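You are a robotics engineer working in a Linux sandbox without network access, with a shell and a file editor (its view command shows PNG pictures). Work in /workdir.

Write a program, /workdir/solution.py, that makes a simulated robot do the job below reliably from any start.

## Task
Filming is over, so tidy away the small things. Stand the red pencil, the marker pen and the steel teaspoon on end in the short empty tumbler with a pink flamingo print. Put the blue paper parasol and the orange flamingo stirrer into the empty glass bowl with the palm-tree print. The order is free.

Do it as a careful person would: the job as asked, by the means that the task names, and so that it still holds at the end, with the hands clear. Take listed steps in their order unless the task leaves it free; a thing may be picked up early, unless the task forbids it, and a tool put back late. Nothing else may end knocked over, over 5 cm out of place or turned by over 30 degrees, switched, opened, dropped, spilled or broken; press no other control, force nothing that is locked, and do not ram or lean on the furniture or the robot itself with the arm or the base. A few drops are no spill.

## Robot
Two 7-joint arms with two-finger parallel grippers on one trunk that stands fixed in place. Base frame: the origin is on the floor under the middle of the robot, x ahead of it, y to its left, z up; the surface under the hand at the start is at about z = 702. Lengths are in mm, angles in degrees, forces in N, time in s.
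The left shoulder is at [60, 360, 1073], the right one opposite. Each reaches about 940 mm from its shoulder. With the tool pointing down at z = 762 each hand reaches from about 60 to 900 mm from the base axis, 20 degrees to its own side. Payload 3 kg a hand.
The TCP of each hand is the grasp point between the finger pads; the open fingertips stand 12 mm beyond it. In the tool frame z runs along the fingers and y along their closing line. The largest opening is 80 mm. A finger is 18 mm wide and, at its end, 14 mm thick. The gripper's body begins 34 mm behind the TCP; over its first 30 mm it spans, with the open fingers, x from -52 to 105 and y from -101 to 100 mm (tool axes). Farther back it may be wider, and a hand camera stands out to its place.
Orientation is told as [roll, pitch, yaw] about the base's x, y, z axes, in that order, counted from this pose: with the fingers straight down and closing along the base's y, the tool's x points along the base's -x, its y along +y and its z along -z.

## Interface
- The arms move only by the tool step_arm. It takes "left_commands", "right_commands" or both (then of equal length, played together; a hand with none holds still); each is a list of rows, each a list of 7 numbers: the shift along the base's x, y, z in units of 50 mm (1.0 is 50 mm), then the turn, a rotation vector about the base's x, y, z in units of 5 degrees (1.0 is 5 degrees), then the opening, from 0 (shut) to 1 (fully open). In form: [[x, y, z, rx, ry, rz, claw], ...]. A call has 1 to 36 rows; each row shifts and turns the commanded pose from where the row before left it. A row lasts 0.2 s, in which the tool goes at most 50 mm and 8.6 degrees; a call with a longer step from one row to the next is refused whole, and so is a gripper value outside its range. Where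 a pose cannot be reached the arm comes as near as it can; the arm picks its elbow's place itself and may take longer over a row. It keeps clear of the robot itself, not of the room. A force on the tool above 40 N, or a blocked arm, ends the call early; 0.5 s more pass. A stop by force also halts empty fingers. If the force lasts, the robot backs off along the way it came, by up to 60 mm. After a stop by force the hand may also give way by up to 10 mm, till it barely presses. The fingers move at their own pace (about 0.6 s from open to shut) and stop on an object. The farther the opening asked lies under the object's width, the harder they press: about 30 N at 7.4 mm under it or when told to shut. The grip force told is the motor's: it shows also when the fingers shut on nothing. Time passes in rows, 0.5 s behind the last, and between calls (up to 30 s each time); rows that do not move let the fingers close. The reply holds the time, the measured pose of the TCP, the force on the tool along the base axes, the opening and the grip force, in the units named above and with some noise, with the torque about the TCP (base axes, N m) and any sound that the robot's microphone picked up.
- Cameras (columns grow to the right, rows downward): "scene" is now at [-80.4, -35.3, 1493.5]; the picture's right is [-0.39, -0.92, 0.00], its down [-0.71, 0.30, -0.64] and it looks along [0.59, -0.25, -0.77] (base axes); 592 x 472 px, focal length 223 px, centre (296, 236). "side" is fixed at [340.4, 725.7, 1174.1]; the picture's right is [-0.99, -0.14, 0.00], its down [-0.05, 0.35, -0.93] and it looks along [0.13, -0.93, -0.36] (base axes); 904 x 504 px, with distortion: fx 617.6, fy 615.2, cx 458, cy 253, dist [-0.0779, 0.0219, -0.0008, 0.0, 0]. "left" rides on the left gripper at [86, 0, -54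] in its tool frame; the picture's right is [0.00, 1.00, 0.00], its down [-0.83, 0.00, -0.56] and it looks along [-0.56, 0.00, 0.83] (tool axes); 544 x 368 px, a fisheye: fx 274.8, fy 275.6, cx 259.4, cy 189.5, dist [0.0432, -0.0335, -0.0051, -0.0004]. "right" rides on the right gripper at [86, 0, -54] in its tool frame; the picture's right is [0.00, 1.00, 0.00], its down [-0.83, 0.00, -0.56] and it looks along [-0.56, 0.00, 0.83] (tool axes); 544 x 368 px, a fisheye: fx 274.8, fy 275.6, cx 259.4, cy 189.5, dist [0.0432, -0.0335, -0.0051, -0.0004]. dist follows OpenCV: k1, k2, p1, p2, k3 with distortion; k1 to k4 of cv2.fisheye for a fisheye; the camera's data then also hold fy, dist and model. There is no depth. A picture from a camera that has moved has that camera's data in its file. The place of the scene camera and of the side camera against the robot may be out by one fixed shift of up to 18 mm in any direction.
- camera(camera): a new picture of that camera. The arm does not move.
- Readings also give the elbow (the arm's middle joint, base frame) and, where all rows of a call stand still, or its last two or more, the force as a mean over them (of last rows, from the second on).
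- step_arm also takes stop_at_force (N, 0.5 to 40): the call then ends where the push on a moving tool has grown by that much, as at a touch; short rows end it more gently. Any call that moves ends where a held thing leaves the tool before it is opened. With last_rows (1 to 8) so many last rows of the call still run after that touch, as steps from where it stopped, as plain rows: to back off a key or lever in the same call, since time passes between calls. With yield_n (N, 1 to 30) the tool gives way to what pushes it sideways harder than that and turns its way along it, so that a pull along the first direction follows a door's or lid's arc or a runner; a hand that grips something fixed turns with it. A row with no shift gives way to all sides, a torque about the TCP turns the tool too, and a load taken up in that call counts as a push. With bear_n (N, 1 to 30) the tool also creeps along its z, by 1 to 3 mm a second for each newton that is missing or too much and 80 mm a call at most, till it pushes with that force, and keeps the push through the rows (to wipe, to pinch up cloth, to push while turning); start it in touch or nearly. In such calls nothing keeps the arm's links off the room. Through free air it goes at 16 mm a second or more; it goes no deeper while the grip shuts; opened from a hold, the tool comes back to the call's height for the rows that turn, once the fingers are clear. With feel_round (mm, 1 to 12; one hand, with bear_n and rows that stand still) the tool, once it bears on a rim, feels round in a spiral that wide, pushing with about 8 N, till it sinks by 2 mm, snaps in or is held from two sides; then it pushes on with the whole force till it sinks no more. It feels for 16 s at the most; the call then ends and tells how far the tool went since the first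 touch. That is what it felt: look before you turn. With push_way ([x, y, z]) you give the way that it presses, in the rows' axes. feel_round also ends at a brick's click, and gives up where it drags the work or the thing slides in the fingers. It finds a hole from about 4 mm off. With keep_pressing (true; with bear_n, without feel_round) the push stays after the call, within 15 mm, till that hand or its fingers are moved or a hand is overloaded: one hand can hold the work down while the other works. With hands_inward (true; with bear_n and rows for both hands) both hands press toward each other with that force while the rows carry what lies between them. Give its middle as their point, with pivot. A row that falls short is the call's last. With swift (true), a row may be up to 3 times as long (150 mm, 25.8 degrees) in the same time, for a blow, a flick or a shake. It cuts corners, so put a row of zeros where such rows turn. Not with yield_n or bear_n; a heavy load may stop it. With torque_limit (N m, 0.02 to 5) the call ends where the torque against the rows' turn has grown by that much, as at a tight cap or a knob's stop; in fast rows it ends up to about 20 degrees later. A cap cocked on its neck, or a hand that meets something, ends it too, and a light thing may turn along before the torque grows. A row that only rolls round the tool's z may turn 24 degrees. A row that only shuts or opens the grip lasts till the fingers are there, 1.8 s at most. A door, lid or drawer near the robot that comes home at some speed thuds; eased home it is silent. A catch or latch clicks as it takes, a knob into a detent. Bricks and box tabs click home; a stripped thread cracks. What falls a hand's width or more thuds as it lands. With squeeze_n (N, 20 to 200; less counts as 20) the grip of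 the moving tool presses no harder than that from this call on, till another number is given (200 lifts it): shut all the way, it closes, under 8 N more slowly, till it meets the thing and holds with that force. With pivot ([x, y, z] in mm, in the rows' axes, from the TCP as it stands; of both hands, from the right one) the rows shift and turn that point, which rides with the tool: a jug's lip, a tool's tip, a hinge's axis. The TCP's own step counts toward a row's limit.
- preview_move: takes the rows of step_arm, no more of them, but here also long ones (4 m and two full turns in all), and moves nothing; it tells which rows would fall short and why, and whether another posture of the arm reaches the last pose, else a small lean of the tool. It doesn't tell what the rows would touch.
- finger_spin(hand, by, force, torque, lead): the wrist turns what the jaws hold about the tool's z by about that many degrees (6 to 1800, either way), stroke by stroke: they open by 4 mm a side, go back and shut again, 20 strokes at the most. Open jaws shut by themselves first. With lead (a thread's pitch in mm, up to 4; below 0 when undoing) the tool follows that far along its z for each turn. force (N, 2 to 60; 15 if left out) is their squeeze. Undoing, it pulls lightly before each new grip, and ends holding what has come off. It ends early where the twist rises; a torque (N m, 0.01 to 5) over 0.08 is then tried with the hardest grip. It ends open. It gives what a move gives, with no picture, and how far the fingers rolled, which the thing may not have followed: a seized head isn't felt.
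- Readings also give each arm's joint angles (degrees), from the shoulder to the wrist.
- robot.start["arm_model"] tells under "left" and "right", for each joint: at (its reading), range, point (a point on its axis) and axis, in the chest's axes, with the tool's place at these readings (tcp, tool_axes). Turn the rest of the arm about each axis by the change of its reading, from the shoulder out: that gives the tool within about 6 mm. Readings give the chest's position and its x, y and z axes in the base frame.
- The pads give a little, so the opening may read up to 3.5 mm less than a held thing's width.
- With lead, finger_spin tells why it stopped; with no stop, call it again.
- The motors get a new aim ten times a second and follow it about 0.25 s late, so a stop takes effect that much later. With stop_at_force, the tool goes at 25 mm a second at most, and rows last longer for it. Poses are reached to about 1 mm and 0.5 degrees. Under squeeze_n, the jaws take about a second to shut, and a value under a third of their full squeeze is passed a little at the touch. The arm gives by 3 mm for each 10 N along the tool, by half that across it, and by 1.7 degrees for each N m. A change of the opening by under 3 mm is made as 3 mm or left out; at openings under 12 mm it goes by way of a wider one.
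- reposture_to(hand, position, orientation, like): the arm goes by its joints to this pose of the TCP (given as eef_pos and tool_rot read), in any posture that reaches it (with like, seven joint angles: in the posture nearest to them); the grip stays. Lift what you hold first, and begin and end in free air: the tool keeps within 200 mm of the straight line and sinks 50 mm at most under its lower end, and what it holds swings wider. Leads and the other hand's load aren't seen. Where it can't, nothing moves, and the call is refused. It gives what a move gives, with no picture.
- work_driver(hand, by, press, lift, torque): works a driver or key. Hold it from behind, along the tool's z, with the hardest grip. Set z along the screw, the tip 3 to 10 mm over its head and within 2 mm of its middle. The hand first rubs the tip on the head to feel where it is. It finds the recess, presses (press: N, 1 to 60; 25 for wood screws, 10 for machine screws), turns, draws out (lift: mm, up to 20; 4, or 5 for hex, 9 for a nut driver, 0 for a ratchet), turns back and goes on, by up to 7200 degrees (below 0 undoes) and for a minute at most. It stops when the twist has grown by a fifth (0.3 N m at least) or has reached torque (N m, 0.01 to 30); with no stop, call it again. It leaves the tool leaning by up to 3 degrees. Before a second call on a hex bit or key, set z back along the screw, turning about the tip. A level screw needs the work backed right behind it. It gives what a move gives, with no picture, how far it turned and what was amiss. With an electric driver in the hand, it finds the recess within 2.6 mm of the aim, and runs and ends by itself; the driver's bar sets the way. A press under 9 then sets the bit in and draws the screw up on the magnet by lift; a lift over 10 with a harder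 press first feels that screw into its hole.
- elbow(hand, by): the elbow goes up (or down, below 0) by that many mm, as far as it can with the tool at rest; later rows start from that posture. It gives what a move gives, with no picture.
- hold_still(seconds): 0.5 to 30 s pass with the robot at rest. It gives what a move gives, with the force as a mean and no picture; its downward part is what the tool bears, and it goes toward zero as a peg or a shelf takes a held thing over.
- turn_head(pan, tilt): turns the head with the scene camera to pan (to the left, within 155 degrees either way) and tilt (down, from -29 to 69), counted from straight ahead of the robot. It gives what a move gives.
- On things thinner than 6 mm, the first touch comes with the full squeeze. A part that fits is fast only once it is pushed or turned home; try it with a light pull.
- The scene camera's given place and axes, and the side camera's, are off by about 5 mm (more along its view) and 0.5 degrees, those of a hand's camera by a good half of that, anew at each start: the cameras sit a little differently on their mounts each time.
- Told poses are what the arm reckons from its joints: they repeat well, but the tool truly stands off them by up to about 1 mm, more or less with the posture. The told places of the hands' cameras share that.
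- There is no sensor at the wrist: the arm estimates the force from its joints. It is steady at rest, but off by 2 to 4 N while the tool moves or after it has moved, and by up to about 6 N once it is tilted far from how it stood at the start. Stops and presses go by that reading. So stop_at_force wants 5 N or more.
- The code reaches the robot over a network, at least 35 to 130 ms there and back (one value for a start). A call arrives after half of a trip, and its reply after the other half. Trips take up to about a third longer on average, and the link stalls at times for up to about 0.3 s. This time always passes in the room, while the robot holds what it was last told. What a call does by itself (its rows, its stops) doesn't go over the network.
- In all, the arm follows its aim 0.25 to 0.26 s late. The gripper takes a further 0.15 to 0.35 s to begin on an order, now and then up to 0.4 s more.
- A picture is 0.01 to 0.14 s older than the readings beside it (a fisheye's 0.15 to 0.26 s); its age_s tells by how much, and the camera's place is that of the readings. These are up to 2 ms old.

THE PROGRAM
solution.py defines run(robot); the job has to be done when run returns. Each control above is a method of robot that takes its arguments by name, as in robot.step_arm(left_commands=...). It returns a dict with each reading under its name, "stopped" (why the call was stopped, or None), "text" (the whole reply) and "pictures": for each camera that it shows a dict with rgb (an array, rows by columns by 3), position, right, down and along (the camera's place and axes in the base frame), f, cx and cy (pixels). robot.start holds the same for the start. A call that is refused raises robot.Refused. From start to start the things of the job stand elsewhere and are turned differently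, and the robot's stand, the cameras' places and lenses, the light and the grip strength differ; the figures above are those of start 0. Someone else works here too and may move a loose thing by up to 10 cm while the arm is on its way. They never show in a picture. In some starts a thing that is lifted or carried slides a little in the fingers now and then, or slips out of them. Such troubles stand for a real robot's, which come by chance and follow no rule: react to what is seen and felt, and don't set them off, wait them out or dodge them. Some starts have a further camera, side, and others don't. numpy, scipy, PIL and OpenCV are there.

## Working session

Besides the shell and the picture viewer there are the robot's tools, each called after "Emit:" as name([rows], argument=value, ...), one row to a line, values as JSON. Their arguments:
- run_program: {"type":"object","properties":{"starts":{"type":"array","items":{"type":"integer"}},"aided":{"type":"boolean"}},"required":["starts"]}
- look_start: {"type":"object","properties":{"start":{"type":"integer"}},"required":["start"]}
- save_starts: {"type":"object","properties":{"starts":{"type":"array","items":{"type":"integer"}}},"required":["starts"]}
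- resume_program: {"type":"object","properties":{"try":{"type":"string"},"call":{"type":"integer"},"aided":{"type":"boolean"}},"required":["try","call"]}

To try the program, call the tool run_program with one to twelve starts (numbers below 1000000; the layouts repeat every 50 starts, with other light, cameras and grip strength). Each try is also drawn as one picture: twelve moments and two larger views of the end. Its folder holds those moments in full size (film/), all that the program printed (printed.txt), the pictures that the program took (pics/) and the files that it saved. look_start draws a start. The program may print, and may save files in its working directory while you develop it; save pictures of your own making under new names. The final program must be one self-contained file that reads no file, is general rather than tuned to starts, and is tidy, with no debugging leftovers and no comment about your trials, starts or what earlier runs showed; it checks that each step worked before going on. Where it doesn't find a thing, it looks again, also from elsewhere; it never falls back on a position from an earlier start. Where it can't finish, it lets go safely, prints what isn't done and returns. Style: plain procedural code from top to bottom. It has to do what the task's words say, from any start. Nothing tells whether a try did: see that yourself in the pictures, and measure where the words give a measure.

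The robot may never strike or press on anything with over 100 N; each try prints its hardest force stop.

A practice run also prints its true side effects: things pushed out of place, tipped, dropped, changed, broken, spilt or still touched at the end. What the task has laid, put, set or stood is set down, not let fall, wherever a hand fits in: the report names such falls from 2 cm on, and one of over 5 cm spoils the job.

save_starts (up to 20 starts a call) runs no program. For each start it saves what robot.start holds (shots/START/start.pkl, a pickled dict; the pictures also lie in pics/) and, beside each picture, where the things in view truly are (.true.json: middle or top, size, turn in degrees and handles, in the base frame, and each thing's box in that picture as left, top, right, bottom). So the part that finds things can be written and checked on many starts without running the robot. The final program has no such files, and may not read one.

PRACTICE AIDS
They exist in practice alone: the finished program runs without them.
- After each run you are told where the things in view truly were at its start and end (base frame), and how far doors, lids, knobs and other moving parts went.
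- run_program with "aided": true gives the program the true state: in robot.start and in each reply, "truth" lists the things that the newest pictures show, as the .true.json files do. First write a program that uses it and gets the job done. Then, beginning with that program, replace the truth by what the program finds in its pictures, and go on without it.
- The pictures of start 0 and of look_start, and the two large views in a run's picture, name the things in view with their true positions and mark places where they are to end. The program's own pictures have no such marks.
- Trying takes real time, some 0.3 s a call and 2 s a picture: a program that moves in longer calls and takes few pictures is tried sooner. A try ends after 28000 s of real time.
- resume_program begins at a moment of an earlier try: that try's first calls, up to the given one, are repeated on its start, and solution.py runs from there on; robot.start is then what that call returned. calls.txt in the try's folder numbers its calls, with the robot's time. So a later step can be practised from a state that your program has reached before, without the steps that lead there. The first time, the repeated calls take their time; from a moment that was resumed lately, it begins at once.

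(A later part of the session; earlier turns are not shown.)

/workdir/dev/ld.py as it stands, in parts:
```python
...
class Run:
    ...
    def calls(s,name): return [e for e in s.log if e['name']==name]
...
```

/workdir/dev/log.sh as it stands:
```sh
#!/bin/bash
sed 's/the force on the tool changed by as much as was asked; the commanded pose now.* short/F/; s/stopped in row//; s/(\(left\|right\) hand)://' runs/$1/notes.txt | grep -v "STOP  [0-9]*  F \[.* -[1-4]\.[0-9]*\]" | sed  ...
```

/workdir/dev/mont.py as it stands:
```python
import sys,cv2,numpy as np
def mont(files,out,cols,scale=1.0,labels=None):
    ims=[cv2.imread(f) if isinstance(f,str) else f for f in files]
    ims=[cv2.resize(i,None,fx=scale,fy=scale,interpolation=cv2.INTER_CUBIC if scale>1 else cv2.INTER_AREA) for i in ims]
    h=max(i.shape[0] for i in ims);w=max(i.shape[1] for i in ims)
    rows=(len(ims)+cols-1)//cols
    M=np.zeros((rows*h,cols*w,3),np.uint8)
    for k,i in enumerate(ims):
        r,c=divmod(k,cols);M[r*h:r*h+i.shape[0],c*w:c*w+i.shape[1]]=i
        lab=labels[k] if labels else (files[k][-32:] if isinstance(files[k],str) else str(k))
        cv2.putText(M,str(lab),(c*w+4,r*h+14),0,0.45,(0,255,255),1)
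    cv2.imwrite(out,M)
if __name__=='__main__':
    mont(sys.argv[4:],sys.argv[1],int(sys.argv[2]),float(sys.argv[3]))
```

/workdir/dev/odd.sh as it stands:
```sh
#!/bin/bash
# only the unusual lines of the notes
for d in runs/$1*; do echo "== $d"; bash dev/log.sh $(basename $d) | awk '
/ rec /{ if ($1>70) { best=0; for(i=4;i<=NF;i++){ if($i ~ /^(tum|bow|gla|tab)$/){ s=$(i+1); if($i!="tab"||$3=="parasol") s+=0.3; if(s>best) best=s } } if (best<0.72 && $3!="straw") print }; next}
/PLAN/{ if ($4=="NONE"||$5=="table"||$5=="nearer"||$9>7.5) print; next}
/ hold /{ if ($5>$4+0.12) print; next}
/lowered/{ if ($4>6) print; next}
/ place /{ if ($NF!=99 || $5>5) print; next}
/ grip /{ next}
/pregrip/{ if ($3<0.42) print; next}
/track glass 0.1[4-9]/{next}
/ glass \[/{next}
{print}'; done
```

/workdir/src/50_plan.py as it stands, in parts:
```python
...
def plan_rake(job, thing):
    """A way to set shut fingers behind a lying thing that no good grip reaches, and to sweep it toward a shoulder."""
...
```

View /workdir/runs/031_start3439/film.png

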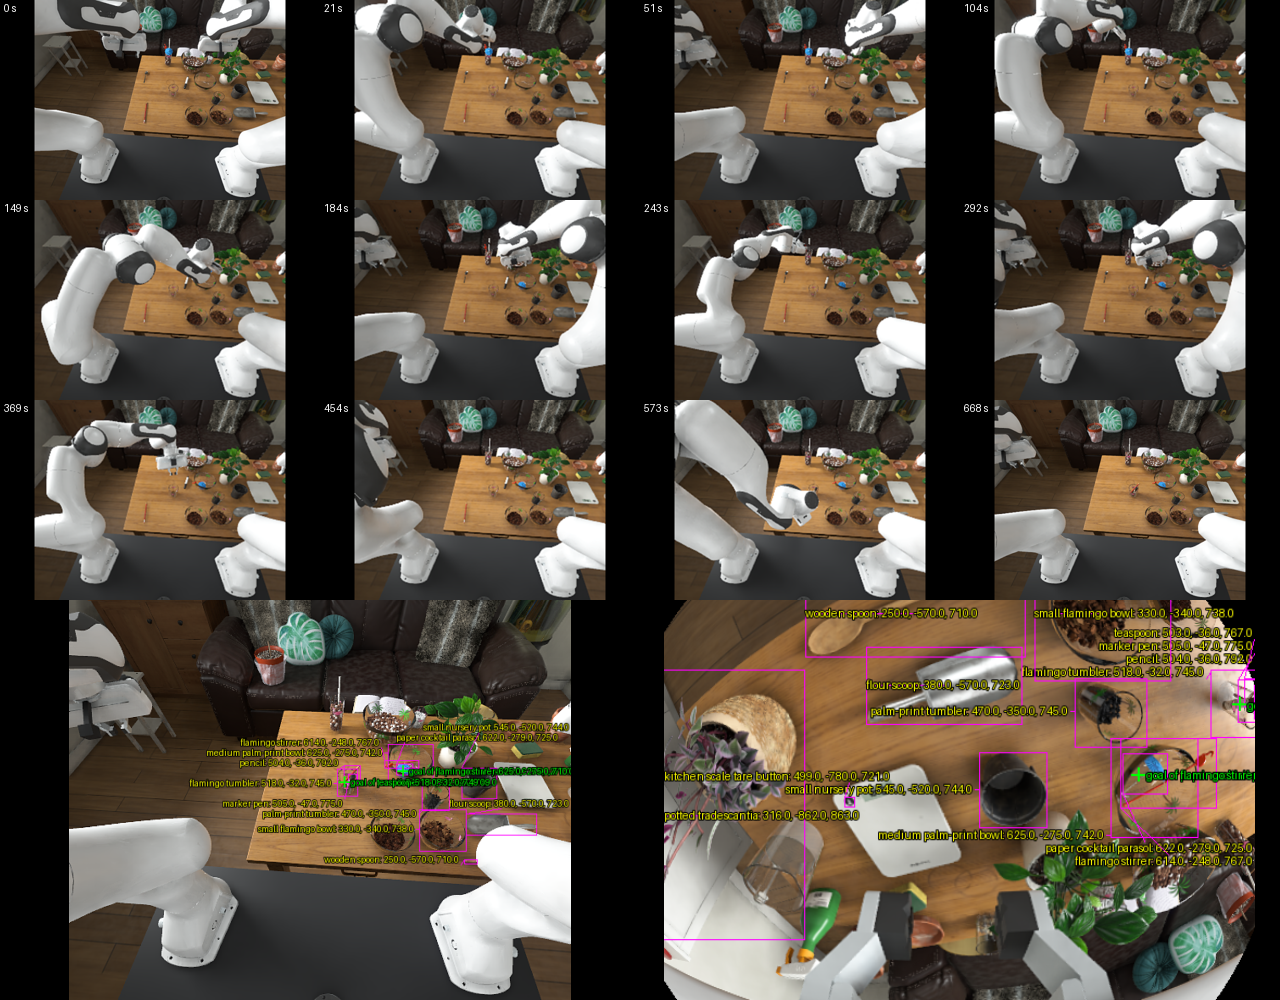

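Emit:
run_program(starts=[3439,453,3503,3621,3714,3830,3931,4032,4134,4236,4337,4438], aided=true)

```text
start 3439: the program ran to its end; ended at 581 s after 196 calls; force stops 0; side effects: none; picture: runs/032_start3439/film.png
truly, at the start (base frame, mm): pencil middle [347.0, 160.0, 706.0], turned 2.0 degrees; flamingo tumbler middle [517.0, -31.0, 745.0], turned 91.0 degrees; marker pen middle [650.0, -142.0, 711.0], turned 166.0 degrees; teaspoon middle [697.0, 210.0, 709.0], turned -3.0 degrees; paper cocktail parasol middle [871.0, 19.0, 830.0], turned -85.0 degrees; medium palm-print bowl middle [625.0, -275.0, 742.0], turned -85.0 degrees; flamingo stirrer middle [888.0, 29.0, 808.0], turned -89.0 degrees; palm-print tumbler middle [470.0, -350.0, 745.0], turned -90.0 degrees; potted climbing plant middle [740.0, -470.0, 815.0], turned -90.0 degrees; big palm-print bowl middle [850.0, -206.0, 758.0], turned -90.0 degrees; small nursery pot middle [545.0, -520.0, 744.0], turned -90.0 degrees; small flamingo bowl middle [330.0, -340.0, 738.0], turned -90.0 degrees; small palm-print bowl middle [310.0, -180.0, 738.0], turned -90.0 degrees
truly, at the end (base frame, mm): pencil middle [504.0, -29.0, 793.0], turned -129.0 degrees; flamingo tumbler middle [517.0, -31.0, 745.0], turned 91.0 degrees; marker pen middle [501.0, -40.0, 775.0], turned 162.0 degrees; teaspoon middle [502.0, -28.0, 768.0], turned -3.0 degrees; paper cocktail parasol middle [622.0, -279.0, 725.0], turned -140.0 degrees; medium palm-print bowl middle [625.0, -275.0, 742.0], turned -85.0 degrees; flamingo stirrer middle [601.0, -265.0, 769.0], turned 139.0 degrees; flour scoop middle [380.0, -570.0, 723.0], turned -90.0 degrees; small nursery pot middle [545.0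, -520.0, 744.0], turned -90.0 degrees; wooden spoon middle [250.0, -570.0, 710.0], turned -90.0 degrees; small flamingo bowl middle [330.0, -340.0, 738.0], turned -90.0 degrees; palm-print tumbler middle [470.0, -350.0, 745.0], turned -90.0 degrees; potted tradescantia middle [316.0, -862.0, 863.0], turned -90.0 degrees; kitchen scale tare button middle [499.0, -780.0, 721.0], slid to -0.0 (shut 0.0, open 2.0)
truly, parts that move: kitchen scale tare button slides from 0 (shut) to 2 (open) mm: -0 at the start, -0 to -0 on the way, -0 at the end; left table drawer slides from 0 (shut) to 300 (open) mm: 0 at the start, 0 to 0 on the way, 0 at the end; pull-out reading board slides from 0 (shut) to 150 (open) mm: 150 at the start, 150 to 150 on the way, 150 at the end
All put away.

start 453: the program ran to its end; ended at 856 s after 279 calls; force stops 0; side effects: none; picture: runs/032_start453/film.png
truly, at the start (base frame, mm): pencil middle [515.0, 187.0, 706.0], turned -170.0 degrees; flamingo tumbler middle [698.0, 145.0, 745.0], turned 3.0 degrees; marker pen middle [271.0, -17.0, 711.0], turned -102.0 degrees; teaspoon middle [914.0, 151.0, 709.0], turned 53.0 degrees; paper cocktail parasol middle [871.0, 19.0, 830.0], turned -85.0 degrees; medium palm-print bowl middle [525.0, -174.0, 742.0], turned -166.0 degrees; flamingo stirrer middle [888.0, 29.0, 808.0], turned -89.0 degrees; big palm-print bowl middle [850.0, -206.0, 758.0], turned -90.0 degrees; palm-print tumbler middle [470.0, -350.0, 745.0], turned -90.0 degrees; potted climbing plant middle [740.0, -470.0, 815.0], turned -90.0 degrees; spotted paper straw middle [892.0, 15.0, 825.0], turned -88.0 degrees; tall flamingo glass middle [879.0, 20.0, 782.0], turned -90.0 degrees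; small nursery pot middle [545.0, -520.0, 744.0], turned -90.0 degrees; small palm-print bowl middle [310.0, -180.0, 738.0], turned -90.0 degrees; small flamingo bowl middle [330.0, -340.0, 738.0], turned -90.0 degrees; flamingo tumbler middle [929.0, -360.0, 745.0], turned -90.0 degrees
truly, at the end (base frame, mm): pencil middle [703.0, 119.0, 784.0], turned 74.0 degrees; flamingo tumbler middle [698.0, 145.0, 745.0], turned 3.0 degrees; marker pen middle [694.0, 158.0, 772.0], turned -85.0 degrees; teaspoon middle [945.0, 109.0, 709.0], turned 51.0 degrees; paper cocktail parasol middle [525.0, -170.0, 725.0], turned -50.0 degrees; medium palm-print bowl middle [525.0, -174.0, 742.0], turned -166.0 degrees; flamingo stirrer middle [491.0, -165.0, 759.0], turned 162.0 degrees; flour scoop middle [380.0, -570.0, 723.0], turned -90.0 degrees; small nursery pot middle [545.0, -520.0, 744.0], turned -90.0 degrees; wooden spoon middle [250.0, -570.0, 710.0], turned -90.0 degrees; small flamingo bowl middle [330.0, -340.0, 738.0], turned -90.0 degrees; palm-print tumbler middle [470.0, -350.0, 745.0], turned -90.0 degrees; potted tradescantia middle [316.0, -862.0, 863.0], turned -90.0 degrees; kitchen scale tare button middle [499.0, -780.0, 721.0], slid to -0.0 (shut 0.0, open 2.0)
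truly, parts that move: kitchen scale tare button slides from 0 (shut) to 2 (open) mm: -0 at the start, -0 to -0 on the way, -0 at the end; left table drawer slides from 0 (shut) to 300 (open) mm: 0 at the start, 0 to 0 on the way, 0 at the end; pull-out reading board slides from 0 (shut) to 150 (open) mm: 150 at the start, 150 to 150 on the way, 150 at the end
Not done: the teaspoon is not seen in the tumbler

start 3503: the program ran to its end; ended at 746 s after 248 calls; force stops 0; side effects: none; picture: runs/032_start3503/film.png
truly, at the start (base frame, mm): pencil middle [515.0, 187.0, 706.0], turned -170.0 degrees; flamingo tumbler middle [698.0, 145.0, 745.0], turned 3.0 degrees; marker pen middle [271.0, -17.0, 711.0], turned -102.0 degrees; teaspoon middle [914.0, 151.0, 709.0], turned 53.0 degrees; paper cocktail parasol middle [871.0, 19.0, 830.0], turned -85.0 degrees; medium palm-print bowl middle [525.0, -174.0, 742.0], turned -166.0 degrees; flamingo stirrer middle [888.0, 29.0, 808.0], turned -89.0 degrees; palm-print tumbler middle [470.0, -350.0, 745.0], turned -90.0 degrees; potted climbing plant middle [740.0, -470.0, 815.0], turned -90.0 degrees
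truly, at the end (base frame, mm): pencil middle [694.0, 170.0, 783.0], turned -104.0 degrees; flamingo tumbler middle [698.0, 145.0, 745.0], turned 3.0 degrees; marker pen middle [710.0, 132.0, 779.0], turned 110.0 degrees; teaspoon middle [688.0, 134.0, 768.0], turned 52.0 degrees; paper cocktail parasol middle [525.0, -161.0, 727.0], turned -101.0 degrees; medium palm-print bowl middle [525.0, -174.0, 742.0], turned -166.0 degrees; flamingo stirrer middle [500.0, -149.0, 759.0], turned 136.0 degrees; flour scoop middle [380.0, -570.0, 723.0], turned -90.0 degrees; small nursery pot middle [545.0, -520.0, 744.0], turned -90.0 degrees; wooden spoon middle [250.0, -570.0, 710.0], turned -90.0 degrees; small flamingo bowl middle [330.0, -340.0, 738.0], turned -90.0 degrees; palm-print tumbler middle [470.0, -350.0, 745.0], turned -90.0 degrees; potted tradescantia middle [316.0, -862.0, 863.0], turned -90.0 degrees; kitchen scale tare button middle [499.0, -780.0, 721.0], slid to -0.0 (shut 0.0, open 2.0)
truly, parts that move: kitchen scale tare button slides from 0 (shut) to 2 (open) mm: -0 at the start, -0 to -0 on the way, -0 at the end; left table drawer slides from 0 (shut) to 300 (open) mm: 0 at the start, 0 to 0 on the way, 0 at the end; pull-out reading board slides from 0 (shut) to 150 (open) mm: 150 at the start, 150 to 150 on the way, 150 at the end
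All put away.

start 3621: the program ran to its end; ended at 626 s after 197 calls; force stops 0; side effects: none; picture: runs/032_start3621/film.png
truly, at the start (base frame, mm): pencil middle [647.0, 122.0, 706.0], turned -24.0 degrees; flamingo tumbler middle [597.0, -85.0, 745.0], turned 170.0 degrees; marker pen middle [270.0, -62.0, 711.0], turned 174.0 degrees; teaspoon middle [677.0, 242.0, 709.0], turned 30.0 degrees; paper cocktail parasol middle [871.0, 19.0, 830.0], turned -85.0 degrees; medium palm-print bowl middle [625.0, -275.0, 742.0], turned -85.0 degrees; flamingo stirrer middle [888.0, 29.0, 808.0], turned -89.0 degrees; palm-print tumbler middle [470.0, -350.0, 745.0], turned -90.0 degrees; small palm-print bowl middle [310.0, -180.0, 738.0], turned -90.0 degrees; small flamingo bowl middle [330.0, -340.0, 738.0], turned -90.0 degrees
truly, at the end (base frame, mm): pencil middle [608.0, -76.0, 792.0], turned -79.0 degrees; flamingo tumbler middle [597.0, -85.0, 745.0], turned 170.0 degrees; marker pen middle [578.0, -93.0, 775.0], turned -109.0 degrees; teaspoon middle [590.0, -99.0, 768.0], turned 56.0 degrees; paper cocktail parasol middle [623.0, -269.0, 725.0], turned 48.0 degrees; medium palm-print bowl middle [625.0, -275.0, 742.0], turned -85.0 degrees; flamingo stirrer middle [620.0, -239.0, 759.0], turned 120.0 degrees; flour scoop middle [380.0, -570.0, 723.0], turned -90.0 degrees; small nursery pot middle [545.0, -520.0, 744.0], turned -90.0 degrees; wooden spoon middle [250.0, -570.0, 710.0], turned -90.0 degrees; small flamingo bowl middle [330.0, -340.0, 738.0], turned -90.0 degrees; palm-print tumbler middle [470.0, -350.0, 745.0], turned -90.0 degrees; potted tradescantia middle [316.0, -862.0, 863.0], turned -90.0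 degrees; kitchen scale tare button middle [499.0, -780.0, 721.0], slid to -0.0 (shut 0.0, open 2.0)
truly, parts that move: kitchen scale tare button slides from 0 (shut) to 2 (open) mm: -0 at the start, -0 to -0 on the way, -0 at the end; left table drawer slides from 0 (shut) to 300 (open) mm: 0 at the start, 0 to 0 on the way, 0 at the end; pull-out reading board slides from 0 (shut) to 150 (open) mm: 150 at the start, 150 to 150 on the way, 150 at the end
All put away.

start 3714: the program ran to its end; ended at 663 s after 221 calls; force stops 0; side effects: none; picture: runs/032_start3714/film.png
truly, at the start (base frame, mm): pencil middle [277.0, 122.0, 706.0], turned -115.0 degrees; flamingo tumbler middle [551.0, 167.0, 745.0], turned 65.0 degrees; marker pen middle [262.0, -73.0, 711.0], turned -58.0 degrees; teaspoon middle [820.0, 69.0, 709.0], turned -165.0 degrees; paper cocktail parasol middle [871.0, -30.0, 830.0], turned -85.0 degrees; medium palm-print bowl middle [591.0, -132.0, 742.0], turned -136.0 degrees; flamingo stirrer middle [888.0, -21.0, 808.0], turned -89.0 degrees; palm-print tumbler middle [470.0, -400.0, 745.0], turned -90.0 degrees; potted climbing plant middle [740.0, -520.0, 815.0], turned -90.0 degrees; big palm-print bowl middle [850.0, -255.0, 758.0], turned -90.0 degrees; small nursery pot middle [545.0, -570.0, 744.0], turned -90.0 degrees; small flamingo bowl middle [330.0, -390.0, 738.0], turned -90.0 degrees; spotted paper straw middle [892.0, -35.0, 825.0], turned -88.0 degrees; small palm-print bowl middle [310.0, -230.0, 738.0], turned -90.0 degrees
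truly, at the end (base frame, mm): pencil middle [564.0, 191.0, 784.0], turned -89.0 degrees; flamingo tumbler middle [551.0, 167.0, 745.0], turned 65.0 degrees; marker pen middle [545.0, 185.0, 774.0], turned -28.0 degrees; teaspoon middle [535.0, 174.0, 769.0], turned -48.0 degrees; paper cocktail parasol middle [590.0, -130.0, 725.0], turned 86.0 degrees; medium palm-print bowl middle [591.0, -132.0, 742.0], turned -136.0 degrees; flamingo stirrer middle [592.0, -97.0, 759.0], turned 93.0 degrees; flour scoop middle [380.0, -620.0, 723.0], turned -90.0 degrees; small nursery pot middle [545.0, -570.0, 744.0], turned -90.0 degrees; small flamingo bowl middle [330.0, -390.0, 738.0], turned -90.0 degrees; palm-print tumbler middle [470.0, -400.0, 745.0], turned -90.0 degrees; wooden spoon middle [250.0, -620.0, 710.0], turned -90.0 degrees; potted climbing plant middle [740.0, -520.0, 815.0], turned -90.0 degrees
truly, parts that move: left table drawer slides from 0 (shut) to 300 (open) mm: 0 at the start, 0 to 0 on the way, 0 at the end; pull-out reading board slides from 0 (shut) to 150 (open) mm: 150 at the start, 150 to 150 on the way, 150 at the end
All put away.

start 3830: the program ran to its end; ended at 690 s after 240 calls; force stops 0; side effects: none; picture: runs/032_start3830/film.png
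truly, at the start (base frame, mm): pencil middle [503.0, 266.0, 706.0], turned 169.0 degrees; flamingo tumbler middle [730.0, 35.0, 745.0], turned 158.0 degrees; marker pen middle [389.0, 112.0, 711.0], turned -126.0 degrees; teaspoon middle [720.0, 207.0, 709.0], turned 136.0 degrees; paper cocktail parasol middle [871.0, 19.0, 830.0], turned -85.0 degrees; medium palm-print bowl middle [579.0, -169.0, 742.0], turned -23.0 degrees; flamingo stirrer middle [888.0, 29.0, 808.0], turned -89.0 degrees; palm-print tumbler middle [470.0, -350.0, 745.0], turned -90.0 degrees; small palm-print bowl middle [310.0, -180.0, 738.0], turned -90.0 degrees; small flamingo bowl middle [330.0, -340.0, 738.0], turned -90.0 degrees
truly, at the end (base frame, mm): pencil middle [734.0, 13.0, 794.0], turned 61.0 degrees; flamingo tumbler middle [730.0, 35.0, 745.0], turned 158.0 degrees; marker pen middle [718.0, 20.0, 775.0], turned 95.0 degrees; teaspoon middle [731.0, 18.0, 769.0], turned 74.0 degrees; paper cocktail parasol middle [597.0, -220.0, 725.0], turned 121.0 degrees; medium palm-print bowl middle [595.0, -222.0, 742.0], turned -21.0 degrees; flamingo stirrer middle [561.0, -214.0, 759.0], turned 164.0 degrees; flour scoop middle [380.0, -570.0, 723.0], turned -90.0 degrees; small nursery pot middle [545.0, -520.0, 744.0], turned -90.0 degrees; wooden spoon middle [250.0, -570.0, 710.0], turned -90.0 degrees; small flamingo bowl middle [330.0, -340.0, 738.0], turned -90.0 degrees; palm-print tumbler middle [470.0, -350.0, 745.0], turned -90.0 degrees; potted tradescantia middle [316.0, -862.0, 863.0], turned -90.0 degrees; kitchen scale tare button middle [499.0, -780.0, 721.0], slid to -0.0 (shut 0.0, open 2.0)
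truly, parts that move: kitchen scale tare button slides from 0 (shut) to 2 (open) mm: -0 at the start, -0 to -0 on the way, -0 at the end; left table drawer slides from 0 (shut) to 300 (open) mm: 0 at the start, 0 to 0 on the way, 0 at the end; pull-out reading board slides from 0 (shut) to 150 (open) mm: 150 at the start, 150 to 150 on the way, 150 at the end
All put away.

start 3931: the program ran to its end; ended at 641 s after 207 calls; force stops 0; side effects: none; picture: runs/032_start3931/film.png
truly, at the start (base frame, mm): pencil middle [388.0, 64.0, 706.0], turned 14.0 degrees; flamingo tumbler middle [754.0, 18.0, 745.0], turned -170.0 degrees; marker pen middle [556.0, 44.0, 711.0], turned 122.0 degrees; teaspoon middle [584.0, 206.0, 709.0], turned 168.0 degrees; paper cocktail parasol middle [871.0, 19.0, 830.0], turned -85.0 degrees; medium palm-print bowl middle [577.0, -171.0, 742.0], turned -122.0 degrees; flamingo stirrer middle [888.0, 29.0, 808.0], turned -89.0 degrees; palm-print tumbler middle [470.0, -350.0, 745.0], turned -90.0 degrees; small palm-print bowl middle [310.0, -180.0, 738.0], turned -90.0 degrees; small flamingo bowl middle [330.0, -340.0, 738.0], turned -90.0 degrees
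truly, at the end (base frame, mm): pencil middle [755.0, 34.0, 788.0], turned 85.0 degrees; flamingo tumbler middle [754.0, 18.0, 745.0], turned -170.0 degrees; marker pen middle [774.0, 28.0, 776.0], turned 156.0 degrees; teaspoon middle [769.0, 13.0, 769.0], turned 164.0 degrees; paper cocktail parasol middle [575.0, -166.0, 725.0], turned -34.0 degrees; medium palm-print bowl middle [577.0, -171.0, 742.0], turned -122.0 degrees; flamingo stirrer middle [543.0, -163.0, 760.0], turned 165.0 degrees; flour scoop middle [380.0, -570.0, 723.0], turned -90.0 degrees; small nursery pot middle [545.0, -520.0, 744.0], turned -90.0 degrees; wooden spoon middle [250.0, -570.0, 710.0], turned -90.0 degrees; small flamingo bowl middle [330.0, -340.0, 738.0], turned -90.0 degrees; palm-print tumbler middle [470.0, -350.0, 745.0], turned -90.0 degrees; potted tradescantia middle [316.0, -862.0, 863.0], turned -90.0 degrees; kitchen scale tare button middle [499.0, -780.0, 721.0], slid to -0.0 (shut 0.0, open 2.0)
truly, parts that move: kitchen scale tare button slides from 0 (shut) to 2 (open) mm: -0 at the start, -0 to -0 on the way, -0 at the end; left table drawer slides from 0 (shut) to 300 (open) mm: 0 at the start, 0 to 0 on the way, 0 at the end; pull-out reading board slides from 0 (shut) to 150 (open) mm: 150 at the start, 150 to 150 on the way, 150 at the end
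All put away.

start 4032: the program ran to its end; ended at 638 s after 199 calls; force stops 0; side effects: none; picture: runs/032_start4032/film.png
truly, at the start (base frame, mm): pencil middle [290.0, 137.0, 706.0], turned -104.0 degrees; flamingo tumbler middle [517.0, -119.0, 745.0], turned -140.0 degrees; marker pen middle [446.0, 43.0, 711.0], turned -157.0 degrees; teaspoon middle [617.0, 55.0, 709.0], turned 32.0 degrees; paper cocktail parasol middle [871.0, 19.0, 830.0], turned -85.0 degrees; medium palm-print bowl middle [625.0, -275.0, 742.0], turned -85.0 degrees; flamingo stirrer middle [888.0, 29.0, 808.0], turned -89.0 degrees; potted climbing plant middle [740.0, -470.0, 815.0], turned -90.0 degrees; big palm-print bowl middle [850.0, -206.0, 758.0], turned -90.0 degrees; palm-print tumbler middle [470.0, -350.0, 745.0], turned -90.0 degrees; spotted paper straw middle [892.0, 15.0, 825.0], turned -88.0 degrees; small nursery pot middle [545.0, -520.0, 744.0], turned -90.0 degrees; flamingo tumbler middle [929.0, -360.0, 745.0], turned -90.0 degrees; tall flamingo glass middle [879.0, 20.0, 782.0], turned -90.0 degrees
truly, at the end (base frame, mm): pencil middle [533.0, -97.0, 784.0], turned -96.0 degrees; flamingo tumbler middle [517.0, -119.0, 745.0], turned -140.0 degrees; marker pen middle [501.0, -136.0, 778.0], turned 1.0 degrees; teaspoon middle [501.0, -121.0, 768.0], turned 24.0 degrees; paper cocktail parasol middle [624.0, -274.0, 725.0], turned 9.0 degrees; medium palm-print bowl middle [625.0, -275.0, 742.0], turned -85.0 degrees; flamingo stirrer middle [590.0, -273.0, 759.0], turned 175.0 degrees; flour scoop middle [380.0, -570.0, 723.0], turned -90.0 degrees; small nursery pot middle [545.0, -520.0, 744.0], turned -90.0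 degrees; wooden spoon middle [250.0, -570.0, 710.0], turned -90.0 degrees; small flamingo bowl middle [330.0, -340.0, 738.0], turned -90.0 degrees; palm-print tumbler middle [470.0, -350.0, 745.0], turned -90.0 degrees; potted tradescantia middle [316.0, -862.0, 863.0], turned -90.0 degrees; kitchen scale tare button middle [499.0, -780.0, 721.0], slid to -0.0 (shut 0.0, open 2.0)
truly, parts that move: kitchen scale tare button slides from 0 (shut) to 2 (open) mm: -0 at the start, -0 to -0 on the way, -0 at the end; left table drawer slides from 0 (shut) to 300 (open) mm: 0 at the start, 0 to 0 on the way, 0 at the end; pull-out reading board slides from 0 (shut) to 150 (open) mm: 150 at the start, 150 to 150 on the way, 150 at the end
All put away.

start 4134: the program ran to its end; ended at 601 s after 202 calls; force stops 0; side effects: none; picture: runs/032_start4134/film.png
truly, at the start (base frame, mm): pencil middle [700.0, 288.0, 706.0], turned -3.0 degrees; flamingo tumbler middle [766.0, 191.0, 745.0], turned -142.0 degrees; marker pen middle [343.0, 50.0, 711.0], turned -139.0 degrees; teaspoon middle [463.0, 294.0, 709.0], turned -180.0 degrees; paper cocktail parasol middle [871.0, 70.0, 830.0], turned -85.0 degrees; medium palm-print bowl middle [571.0, -128.0, 742.0], turned 7.0 degrees; flamingo stirrer middle [888.0, 79.0, 808.0], turned -89.0 degrees; big palm-print bowl middle [850.0, -155.0, 758.0], turned -90.0 degrees; potted climbing plant middle [740.0, -420.0, 815.0], turned -90.0 degrees; palm-print tumbler middle [470.0, -300.0, 745.0], turned -90.0 degrees
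truly, at the end (base frame, mm): pencil middle [750.0, 170.0, 785.0], turned -100.0 degrees; flamingo tumbler middle [767.0, 191.0, 745.0], turned -142.0 degrees; marker pen middle [771.0, 171.0, 776.0], turned 58.0 degrees; teaspoon middle [759.0, 177.0, 769.0], turned 65.0 degrees; paper cocktail parasol middle [571.0, -126.0, 725.0], turned -54.0 degrees; medium palm-print bowl middle [571.0, -128.0, 742.0], turned 7.0 degrees; flamingo stirrer middle [542.0, -106.0, 759.0], turned 153.0 degrees; flour scoop middle [380.0, -520.0, 723.0], turned -90.0 degrees; small nursery pot middle [545.0, -470.0, 744.0], turned -90.0 degrees; wooden spoon middle [250.0, -520.0, 710.0], turned -90.0 degrees; potted tradescantia middle [316.0, -812.0, 863.0], turned -90.0 degrees; kitchen scale tare button middle [499.0, -730.0, 721.0], slid to -0.0 (shut 0.0, open 2.0); kitchen scale middle [585.0, -675.0, 711.0], turned -90.0 degrees; palm-print tumbler middle [470.0, -300.0, 745.0], turned -90.0 degrees; small flamingo bowl middle [330.0, -290.0, 738.0], turned -90.0 degrees
truly, parts that move: kitchen scale tare button slides from 0 (shut) to 2 (open) mm: -0 at the start, -0 to -0 on the way, -0 at the end; left table drawer slides from 0 (shut) to 300 (open) mm: 0 at the start, 0 to 0 on the way, 0 at the end; pull-out reading board slides from 0 (shut) to 150 (open) mm: 150 at the start, 150 to 150 on the way, 150 at the end
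All put away.

start 4236: the program ran to its end; ended at 627 s after 200 calls; force stops 0; side effects: none; picture: runs/032_start4236/film.png
truly, at the start (base frame, mm): pencil middle [456.0, 201.0, 706.0], turned 17.0 degrees; flamingo tumbler middle [438.0, 23.0, 745.0], turned -56.0 degrees; marker pen middle [291.0, 130.0, 711.0], turned -163.0 degrees; teaspoon middle [725.0, 187.0, 709.0], turned 10.0 degrees; paper cocktail parasol middle [871.0, 19.0, 830.0], turned -85.0 degrees; medium palm-print bowl middle [614.0, -182.0, 742.0], turned -90.0 degrees; flamingo stirrer middle [888.0, 29.0, 808.0], turned -89.0 degrees; palm-print tumbler middle [470.0, -350.0, 745.0], turned -90.0 degrees; small palm-print bowl middle [310.0, -180.0, 738.0], turned -90.0 degrees; small flamingo bowl middle [330.0, -340.0, 738.0], turned -90.0 degrees; big palm-print bowl middle [850.0, -206.0, 758.0], turned -90.0 degrees; potted climbing plant middle [740.0, -470.0, 815.0], turned -90.0 degrees; spotted paper straw middle [892.0, 15.0, 825.0], turned -88.0 degrees; small nursery pot middle [545.0, -520.0, 744.0], turned -90.0 degrees; left table drawer middle [405.0, -93.0, 597.0], slid to 0.0 (shut 0.0, open 300.0)
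truly, at the end (base frame, mm): pencil middle [421.0, 27.0, 791.0], turned -154.0 degrees; flamingo tumbler middle [440.0, 20.0, 745.0], turned -59.0 degrees; marker pen middle [425.0, 9.0, 774.0], turned -7.0 degrees; teaspoon middle [424.0, 26.0, 769.0], turned 2.0 degrees; paper cocktail parasol middle [615.0, -181.0, 725.0], turned -20.0 degrees; medium palm-print bowl middle [614.0, -182.0, 742.0], turned -90.0 degrees; flamingo stirrer middle [579.0, -173.0, 759.0], turned 168.0 degrees; flour scoop middle [380.0, -570.0, 723.0], turned -90.0 degrees; small nursery pot middle [545.0, -520.0, 744.0], turned -90.0 degrees; wooden spoon middle [250.0, -570.0, 710.0], turned -90.0 degrees; small flamingo bowl middle [330.0, -340.0, 738.0], turned -90.0 degrees; palm-print tumbler middle [470.0, -350.0, 745.0], turned -90.0 degrees; potted tradescantia middle [316.0, -862.0, 863.0], turned -90.0 degrees; kitchen scale tare button middle [499.0, -780.0, 721.0], slid to -0.0 (shut 0.0, open 2.0)
truly, parts that move: left table drawer slides from 0 (shut) to 300 (open) mm: 0 at the start, 0 to 0 on the way, 0 at the end; kitchen scale tare button slides from 0 (shut) to 2 (open) mm: -0 at the start, -0 to -0 on the way, -0 at the end; pull-out reading board slides from 0 (shut) to 150 (open) mm: 150 at the start, 150 to 150 on the way, 150 at the end
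All put away.

start 4337: the program ran to its end; ended at 594 s after 193 calls; force stops 0; side effects: none; picture: runs/032_start4337/film.png
truly, at the start (base frame, mm): pencil middle [378.0, 198.0, 706.0], turned -165.0 degrees; flamingo tumbler middle [673.0, 137.0, 745.0], turned 11.0 degrees; marker pen middle [519.0, 50.0, 711.0], turned 156.0 degrees; teaspoon middle [811.0, 135.0, 709.0], turned 122.0 degrees; paper cocktail parasol middle [871.0, 19.0, 830.0], turned -85.0 degrees; medium palm-print bowl middle [589.0, -197.0, 742.0], turned 86.0 degrees; flamingo stirrer middle [888.0, 29.0, 808.0], turned -89.0 degrees; palm-print tumbler middle [470.0, -350.0, 745.0], turned -90.0 degrees; small palm-print bowl middle [310.0, -180.0, 738.0], turned -90.0 degrees; big palm-print bowl middle [850.0, -206.0, 758.0], turned -90.0 degrees; small flamingo bowl middle [330.0, -340.0, 738.0], turned -90.0 degrees; potted climbing plant middle [740.0, -470.0, 815.0], turned -90.0 degrees; spotted paper straw middle [892.0, 15.0, 825.0], turned -88.0 degrees
truly, at the end (base frame, mm): pencil middle [661.0, 121.0, 792.0], turned 111.0 degrees; flamingo tumbler middle [673.0, 137.0, 745.0], turned 11.0 degrees; marker pen middle [681.0, 118.0, 776.0], turned 66.0 degrees; teaspoon middle [661.0, 122.0, 769.0], turned 78.0 degrees; paper cocktail parasol middle [586.0, -193.0, 725.0], turned -19.0 degrees; medium palm-print bowl middle [589.0, -197.0, 742.0], turned 86.0 degrees; flamingo stirrer middle [553.0, -192.0, 759.0], turned 167.0 degrees; flour scoop middle [380.0, -570.0, 723.0], turned -90.0 degrees; small nursery pot middle [545.0, -520.0, 744.0], turned -90.0 degrees; wooden spoon middle [250.0, -570.0, 710.0], turned -90.0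 degrees; small flamingo bowl middle [330.0, -340.0, 738.0], turned -90.0 degrees; palm-print tumbler middle [470.0, -350.0, 745.0], turned -90.0 degrees; potted tradescantia middle [316.0, -862.0, 863.0], turned -90.0 degrees; kitchen scale tare button middle [499.0, -780.0, 721.0], slid to -0.0 (shut 0.0, open 2.0)
truly, parts that move: kitchen scale tare button slides from 0 (shut) to 2 (open) mm: -0 at the start, -0 to -0 on the way, -0 at the end; left table drawer slides from 0 (shut) to 300 (open) mm: 0 at the start, 0 to 0 on the way, 0 at the end; pull-out reading board slides from 0 (shut) to 150 (open) mm: 150 at the start, 150 to 150 on the way, 150 at the end
All put away.

start 4438: the program ran to its end; ended at 621 s after 203 calls; force stops 1, the hardest at 40 N; side effects: none; picture: runs/032_start4438/film.png
truly, at the start (base frame, mm): pencil middle [523.0, -107.0, 706.0], turned 170.0 degrees; flamingo tumbler middle [450.0, 26.0, 745.0], turned 126.0 degrees; marker pen middle [576.0, 62.0, 711.0], turned -89.0 degrees; teaspoon middle [532.0, 204.0, 709.0], turned 91.0 degrees; paper cocktail parasol middle [871.0, 19.0, 830.0], turned -85.0 degrees; medium palm-print bowl middle [625.0, -275.0, 742.0], turned -85.0 degrees; flamingo stirrer middle [888.0, 29.0, 808.0], turned -89.0 degrees; palm-print tumbler middle [470.0, -350.0, 745.0], turned -90.0 degrees; potted climbing plant middle [740.0, -470.0, 815.0], turned -90.0 degrees; small flamingo bowl middle [330.0, -340.0, 738.0], turned -90.0 degrees; small palm-print bowl middle [310.0, -180.0, 738.0], turned -90.0 degrees; small nursery pot middle [545.0, -520.0, 744.0], turned -90.0 degrees; big palm-print bowl middle [850.0, -206.0, 758.0], turned -90.0 degrees
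truly, at the end (base frame, mm): pencil middle [456.0, 41.0, 788.0], turned 74.0 degrees; flamingo tumbler middle [451.0, 27.0, 745.0], turned 127.0 degrees; marker pen middle [443.0, 47.0, 779.0], turned -10.0 degrees; teaspoon middle [438.0, 37.0, 768.0], turned -20.0 degrees; paper cocktail parasol middle [622.0, -271.0, 725.0], turned -143.0 degrees; medium palm-print bowl middle [625.0, -275.0, 742.0], turned -85.0 degrees; flamingo stirrer middle [589.0, -273.0, 760.0], turned 164.0 degrees; flour scoop middle [380.0, -570.0, 723.0], turned -90.0 degrees; small nursery pot middle [545.0, -520.0, 744.0], turned -90.0 degrees; wooden spoon middle [250.0, -570.0, 710.0], turned -90.0 degrees; small flamingo bowl middle [330.0, -340.0, 738.0], turned -90.0 degrees; palm-print tumbler middle [470.0, -350.0, 745.0], turned -90.0 degrees; potted tradescantia middle [316.0, -862.0, 863.0], turned -90.0 degrees; kitchen scale tare button middle [499.0, -780.0, 721.0], slid to -0.0 (shut 0.0, open 2.0)
truly, parts that move: kitchen scale tare button slides from 0 (shut) to 2 (open) mm: -0 at the start, -0 to -0 on the way, -0 at the end; left table drawer slides from 0 (shut) to 300 (open) mm: 0 at the start, 0 to 0 on the way, 0 at the end; pull-out reading board slides from 0 (shut) to 150 (open) mm: 150 at the start, 150 to 150 on the way, 150 at the end
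All put away.
```

```bash
cd /workdir; cat runs/032_start453/notes.txt | grep -v " track \| look " | cut -c1-190 | sed -n '18,70p'; echo; cat runs/024_start453/notes.txt | grep -v " track \| look " | cut -c1-190 | sed -n '18,36p'; echo;  cat runs/032_start3503/notes.txt | grep -v " track \| look " | cut -c1-190 | sed -n '18,40p'
```

```text
 215 PLAN stirrer left bowl cost 2.29 total 3.06 z 177 tilt 35 flip 1 gap 40
 223 pregrip 0.62 [1.1 0.5 0. ]
 233 grip stirrer 3.5 for 20.0 [0.  0.  0.2]
 237 place stirrer cost 0.8 tilt 0 az 164 change 99
 249 hold stirrer 0.31 0.37 by 80.0 gap 3.5
 257 lowered, short 0.7
 285 rec stirrer bow 0.55 tab 0.40 bow 0.41 [ 488. -164.  760.] [-0.84  0.2   0.51]
 285 rec parasol bow 0.66 [ 523. -170.  727.] [0.63 0.69 0.34]
 307 rec teaspoon tab 0.88 [913. 150. 709.] [-0.6 -0.8  0. ]
 307 PLAN teaspoon left nearer cost 13 tilt 30
 319 FOREARM [ 1.000e-01  7.990e+01  3.290e+01  5.050e+01 -4.100e+01  2.850e+01
 -1.767e+02]
 343 rec teaspoon tab 0.61 [945. 108. 709.] [-0.67 -0.74  0.  ]
 358 rec teaspoon tab 0.61 [945. 108. 709.] [-0.67 -0.74  0.  ]
 368 rec teaspoon tum 0.17 tab 0.58 [880. -25. 709.] [-0.08  1.    0.  ]
 385 rec marker tab 0.94 [272. -15. 711.] [0.26 0.97 0.  ]
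 385 PLAN marker right tumbler cost 0.458 total 1.63 z 118 tilt 25 flip 1 gap 38
 420 grip marker 15.7 for 18.0 [-0.3  0.2  0.4]
 424 place marker cost 1.2 tilt 48 az 90 change 99
 435 hold marker 0.68 0.68 by 10.0 gap 15.7
 444 right STOP stopped in row 21 (right hand): the force on the tool changed by as much as was asked; the commanded pose now  short [-0.3 -0.3 -6.3]
 444 lowered, short 6.3
 472 rec marker tum 0.55 tab 0.15 [699. 158. 771.] [0.03 0.49 0.87]
 485 rec pencil tab 0.82 [515. 188. 706.] [0.99 0.17 0.  ]
 485 PLAN pencil left tumbler cost 0.224 total 2.53 z 138 tilt 12 flip 1 gap 27
 511 left STOP stopped in row 10 (left hand): the force on the tool changed by as much as was asked; the commanded pose now l short [-0.1 -0.7 -1.4]
 517 grip pencil 5.2 for 7.4 [0.2 0.7 0.9]
 520 place pencil cost 2.3 tilt 57 az -128 change 99
 535 hold pencil 0.82 0.82 by 2.0 gap 5.2
 544 lowered, short 1.3
 569 rec pencil tum 0.69 tab 0.43 [702. 119. 785.] [-0.16 -0.53  0.83]
 569 rec marker tum 0.52 tab 0.25 [695. 158. 774.] [-0.07  0.49  0.87]
 621 rec teaspoon tum 0.42 bow 0.49 tab 0.83 [945. 109. 709.] [-0.66 -0.75  0.  ]
 650 rec teaspoon tab 0.58 [945. 108. 709.] [-0.66 -0.75  0.  ]
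 664 rec teaspoon tab 0.91 [944. 108. 709.] [-0.66 -0.75  0.  ]
 664 PLAN teaspoon NONE
 754 rec teaspoon tab 0.64 [946. 110. 709.] [-0.66 -0.75  0.  ]
 754 PLAN teaspoon NONE
 833 rec teaspoon tab 0.58 [944. 108. 709.] [-0.66 -0.75  0.  ]
 847 rec teaspoon tab 0.92 [944. 108. 709.] [-0.66 -0.75  0.  ]
 847 PLAN teaspoon NONE

 213 PLAN stirrer left bowl cost 3.06 total 3.87 z 177 tilt 35 flip 1 gap 40
 221 pregrip 0.65 [-1.2  0.9  0. ]
 228 grip stirrer 3.5 for 20.0 [ 0.1 -0.1  1.3]
 232 place stirrer cost 0.8 tilt 0 az 149 change 99
 246 hold stirrer 0.69 0.70 by 8.0 gap 3.5
 254 lowered, short 0.5
 282 rec stirrer bow 0.59 tab 0.30 bow 0.45 [ 493. -154.  760.] [-0.75  0.44  0.5 ]
 282 rec parasol bow 0.64 [ 524. -170.  727.] [0.65 0.68 0.34]
 302 rec teaspoon tab 0.87 [913. 150. 709.] [-0.6 -0.8  0. ]
 302 PLAN teaspoon left nearer cost 13.2 tilt 30
 313 FOREARM [  -0.7   80.1   34.2   50.7  -42.    28.9 -176.8]
 313 pregrip 0.02 [2.7 1.4 0. ]
 323 rec teaspoon tab 0.91 [848. 124. 709.] [-0.61 -0.79  0.  ]
 323 PLAN teaspoon left table cost 4.47 total 11.5 z 60 tilt 0 flip 1 gap 25
 338 grip teaspoon 4.1 for 5.0 [ 0.9  0.4 -0.2]
 352 left STOP stopped in row 9 (left hand): the force on the tool changed by as much as was asked; the commanded pose now li short [ 0.   0.3 -0.3]
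 373 rec teaspoon tab 0.88 [498.  37. 709.] [-0.86 -0.51  0.  ]
 373 PLAN teaspoon left tumbler cost 1.32 total 3.79 z 90 tilt 25 flip 1 gap 27
 395 left STOP stopped in row 10 (left hand): the force on the tool changed by as much as was asked; the commanded pose now l short [-0.3  0.  -1.3]

 230 PLAN stirrer left bowl cost 2.51 total 3.42 z 177 tilt 35 flip 1 gap 40
 249 grip stirrer 3.8 for 20.0 [-0.   0.2  1.1]
 253 place stirrer cost 0.9 tilt 0 az -44 change 99
 266 hold stirrer 0.86 0.86 by 3.0 gap 3.8
 273 lowered, short 1.3
 300 rec stirrer bow 0.90 tab 0.42 [ 499. -148.  760.] [-0.6   0.61  0.51]
 300 rec parasol bow 0.63 [ 524. -161.  728.] [0.91 0.19 0.37]
 325 rec teaspoon tab 0.88 [913. 149. 709.] [-0.6 -0.8  0. ]
 325 PLAN teaspoon left nearer cost 12.8 tilt 30
 337 FOREARM [  -1.3   81.    36.4   50.   -45.3   29.5 -175.5]
 347 left OFF [-0.9  0.1 -3.1] 0.1 [  -8.9   66.1   36.7   67.1  -40.3   50.2 -176.5]
 361 rec teaspoon tab 0.87 [858. 208. 709.] [-0.75 -0.66  0.  ]
 361 PLAN teaspoon left tumbler cost 1.75 total 4.1 z 100 tilt 12 flip 1 gap 28
 375 left STOP stopped in row 10 (left hand): the force on the tool changed by as much as was asked; the commanded pose now l short [-0.2 -0.1 -1.2]
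 380 grip teaspoon 7.0 for 7.5 [0.1 0.1 0.2]
 383 place teaspoon cost 2.4 tilt 56 az -119 change 99
 396 hold teaspoon 0.66 0.65 by 3.0 gap 7.0
 404 lowered, short 1.0
 430 rec teaspoon tum 0.60 tab 0.35 [690. 130. 770.] [-0.32 -0.49  0.81]
 446 rec marker tab 0.91 [271. -16. 711.] [0.22 0.98 0.  ]
 446 PLAN marker right tumbler cost 1.4 total 3.37 z 118 tilt 35 flip 1 gap 38
 481 grip marker 16.0 for 18.0 [0.2 0.6 0.1]
 484 place marker cost 2.0 tilt 38 az 30 change 99
```

```bash
cd /workdir && bash dev/odd.sh 032 | grep -v " track \| look \|changed by as much" | cut -c1-170 | grep -v "^==.*zzz" | head -70
```

```text
== runs/032_start3439
 330 left STOP  10  F [ 0.6 -0.1 -2. ]
 411 PLAN marker right tumbler cost 5.03 total 8.19 z 20 tilt -12 flip -1 gap 47
 452 right STOP  21  F [ 0.1 -0.  -6.5]
 452 lowered, short 6.5
== runs/032_start3503
 325 PLAN teaspoon left nearer cost 12.8 tilt 30
 337 FOREARM [  -1.3   81.    36.4   50.   -45.3   29.5 -175.5]
 347 left OFF [-0.9  0.1 -3.1] 0.1 [  -8.9   66.1   36.7   67.1  -40.3   50.2 -176.5]
 488 right STOP  12  the held thing left the tool; the commanded pose is now the measured one short [265.7  27.5 139.9]
 488 LOST marker [438. 134. 815.]
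 566 left STOP  16  F [ -0.4   0.1 -37.3]
 567 left STOP  2  F [ -0.4  -0.1 -36.9]
 567 lowered, short 36.9
 572 place marker cost 3.0 tilt 63 az -103 change 8
 638 right STOP  9  F [ 1.3  0.3 -8.5]
 639 right STOP  3  F [ 1.4 -0.2 -8.8]
 639 NO GRIP [-1.4  0.2  7.8]
== runs/032_start3621
 261 hold stirrer 0.13 0.38 by 39.0 gap 3.5
 407 PLAN marker left tumbler cost 2.59 total 7.86 z 20 tilt 0 flip -1 gap 38
 447 place marker cost 5.3 tilt 74 az -105 change 99
== runs/032_start3714
 331 PLAN teaspoon left table cost 1.78 total 8.78 z 22 tilt 0 flip 1 gap 49
 490 PLAN marker right tumbler cost 4.68 total 7.57 z 118 tilt 12 flip 1 gap 38
== runs/032_start3830
 147 left STOP  12  the held thing left the tool; the commanded pose is now the measured one short [-130.6  -99.4  -13.7]
 147 LOST parasol [726. -44. 933.]
 165 checked bowl 2
 350 rec parasol bow 0.41 [ 596. -221.  727.] [0.3  0.9  0.31]
 481 left STOP  4  the held thing left the tool; the commanded pose is now the measured one short [ 2.3  3.5 29.9]
 481 LOST marker [426. 164. 785.]
 535 left STOP  15  F [  0.1   0.  -38.4]
 601 left STOP  6  the held thing left the tool; the commanded pose is now the measured one short [ 0.6 -0.1  0.2]
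 601 LOST pencil [574. 251. 814.]
 610 rec pencil tab 0.70 [542. 255. 706.] [ 0.97 -0.24  0.  ]
== runs/032_start3931
 334 left STOP  10  F [-1.5 -0.7 -1. ]
 429 pregrip 0.18 [4.6 3.6 0. ]
== runs/032_start4032
== runs/032_start4134
 451 left STOP  21  F [ 0.1 -0.2 -3. ]
 503 pregrip 0.39 [-1.  15.2  0. ]
 512 rec pencil tum 0.09 tab 0.63 [604. 300. 706.] [-1.    0.04  0.  ]
 568 left STOP  16  F [ -0.6  -0.  -36.8]
== runs/032_start4236
== runs/032_start4337
 329 PLAN teaspoon left tumbler cost 0.699 total 7.6 z 90 tilt -12 flip 1 gap 27
 349 place teaspoon cost 6.9 tilt 79 az -104 change 99
== runs/032_start4438
 465 left STOP  21  F [ 0.7  0.1 -2. ]
 551 left STOP  1  the force on the tool passed its limit at 40 N (the readings are from after the  short [-0.1  0.1 -0.1]
== runs/032_start453
 307 PLAN teaspoon left nearer cost 13 tilt 30
 319 FOREARM [ 1.000e-01  7.990e+01  3.290e+01  5.050e+01 -4.100e+01  2.850e+01
 -1.767e+02]
 343 rec teaspoon tab 0.61 [945. 108. 709.] [-0.67 -0.74  0.  ]
 358 rec teaspoon tab 0.61 [945. 108. 709.] [-0.67 -0.74  0.  ]
 368 rec teaspoon tum 0.17 tab 0.58 [880. -25. 709.] [-0.08  1.    0.  ]
 444 right STOP  21  F [-0.3 -0.3 -6.3]
 444 lowered, short 6.3
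 650 rec teaspoon tab 0.58 [945. 108. 709.] [-0.66 -0.75  0.  ]
 664 PLAN teaspoon NONE
 754 rec teaspoon tab 0.64 [946. 110. 709.] [-0.66 -0.75  0.  ]
 754 PLAN teaspoon NONE
 833 rec teaspoon tab 0.58 [944. 108. 709.] [-0.66 -0.75  0.  ]
 847 PLAN teaspoon NONE
```

```bash
cd /workdir && cat > dev/t_453.py <<'E'
import sys; sys.path.insert(0,'/workdir/dev')
import ld; from ld import *
ld.note=lambda *a:None
r=Run('032_start453')
for e in r.calls('still_there'):
    if e['args'][1]['kind']=='teaspoon':
        print(e['job']['now']['t'],e['pic'],e['out'],e['job']['corners'],e['job']['now']['left_eef_pos'])
        for i in range(e['pic']-2,e['pic']+5): print(i,os.path.basename(r.files[i-1]),r.truth[i].get('teaspoon',{}).get('centre'))
        pic=e['pic']
for e in r.calls('plan_move'):
    if e['args'][0]['kind']=='teaspoon':
        k=plan_rake(e['job'],e['args'][0]);print(k and {a:b for a,b in k.items() if a!='R'});break
E
python3 dev/t_453.py; awk '$2>305 && $2<345' runs/032_start453/calls.txt | cut -c1-150
```

```text
318.9 35 True [[ 253.3  -452.46]
 [ 883.61  285.73]] [878.2, 93.7, 777.1]
33 118_right.png [914.0, 151.0, 709.0]
34 122_left.png [914.0, 151.0, 709.0]
35 124_left.png [914.0, 151.0, 709.0]
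36 127_left.png [914.0, 151.0, 709.0]
37 133_left.png [945.0, 109.0, 709.0]
38 136_left.png [945.0, 109.0, 709.0]
39 138_left.png [945.0, 109.0, 709.0]
{'start': array([878.1 ,  93.83, 709.  ]), 'way': array([-0.67,  0.74, -0.  ]), 'azimuth': np.float64(-27.819199886081098), 'tilt': np.float64(30.0), 'spin': np.float64(180.0), 'p': array([878.1 ,  93.83, 717.59]), 'cost': np.float64(12.991272257983319), 'before': array([ 0.,  0., 60.]), 'q': array([  16.36,   87.4 ,    3.41,   37.26,    6.04,   26.06, -196.92]), 'hand': 'left', 'goal': 'nearer'}
98 306.6 s step_arm
99 306.7 s camera
100 318.9 s step_arm
101 319.0 s camera
102 320.5 s step_arm
103 323.3 s step_arm
104 328.0 s step_arm
105 329.6 s step_arm
106 332.5 s step_arm
107 332.6 s camera
108 339.9 s step_arm
109 340.0 s camera
110 343.2 s step_arm
111 343.4 s camera
```

```bash
cd /workdir && cat dev/mont.py; python3 - <<'E'
import cv2,numpy as np
d='runs/032_start453/pics/'
ims=[cv2.imread(d+n) for n in ('124_left.png','127_left.png','133_left.png','136_left.png')]
cv2.imwrite('view/m.png',np.vstack([np.hstack(ims[:2]),np.hstack(ims[2:])]))
E
```

```text
import sys,cv2,numpy as np
def mont(files,out,cols,scale=1.0,labels=None):
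    ims=[cv2.imread(f) if isinstance(f,str) else f for f in files]
    ims=[cv2.resize(i,None,fx=scale,fy=scale,interpolation=cv2.INTER_CUBIC if scale>1 else cv2.INTER_AREA) for i in ims]
    h=max(i.shape[0] for i in ims);w=max(i.shape[1] for i in ims)
    rows=(len(ims)+cols-1)//cols
    M=np.zeros((rows*h,cols*w,3),np.uint8)
    for k,i in enumerate(ims):
        r,c=divmod(k,cols);M[r*h:r*h+i.shape[0],c*w:c*w+i.shape[1]]=i
        lab=labels[k] if labels else (files[k][-32:] if isinstance(files[k],str) else str(k))
        cv2.putText(M,str(lab),(c*w+4,r*h+14),0,0.45,(0,255,255),1)
    cv2.imwrite(out,M)
if __name__=='__main__':
    mont(sys.argv[4:],sys.argv[1],int(sys.argv[2]),float(sys.argv[3]))
```

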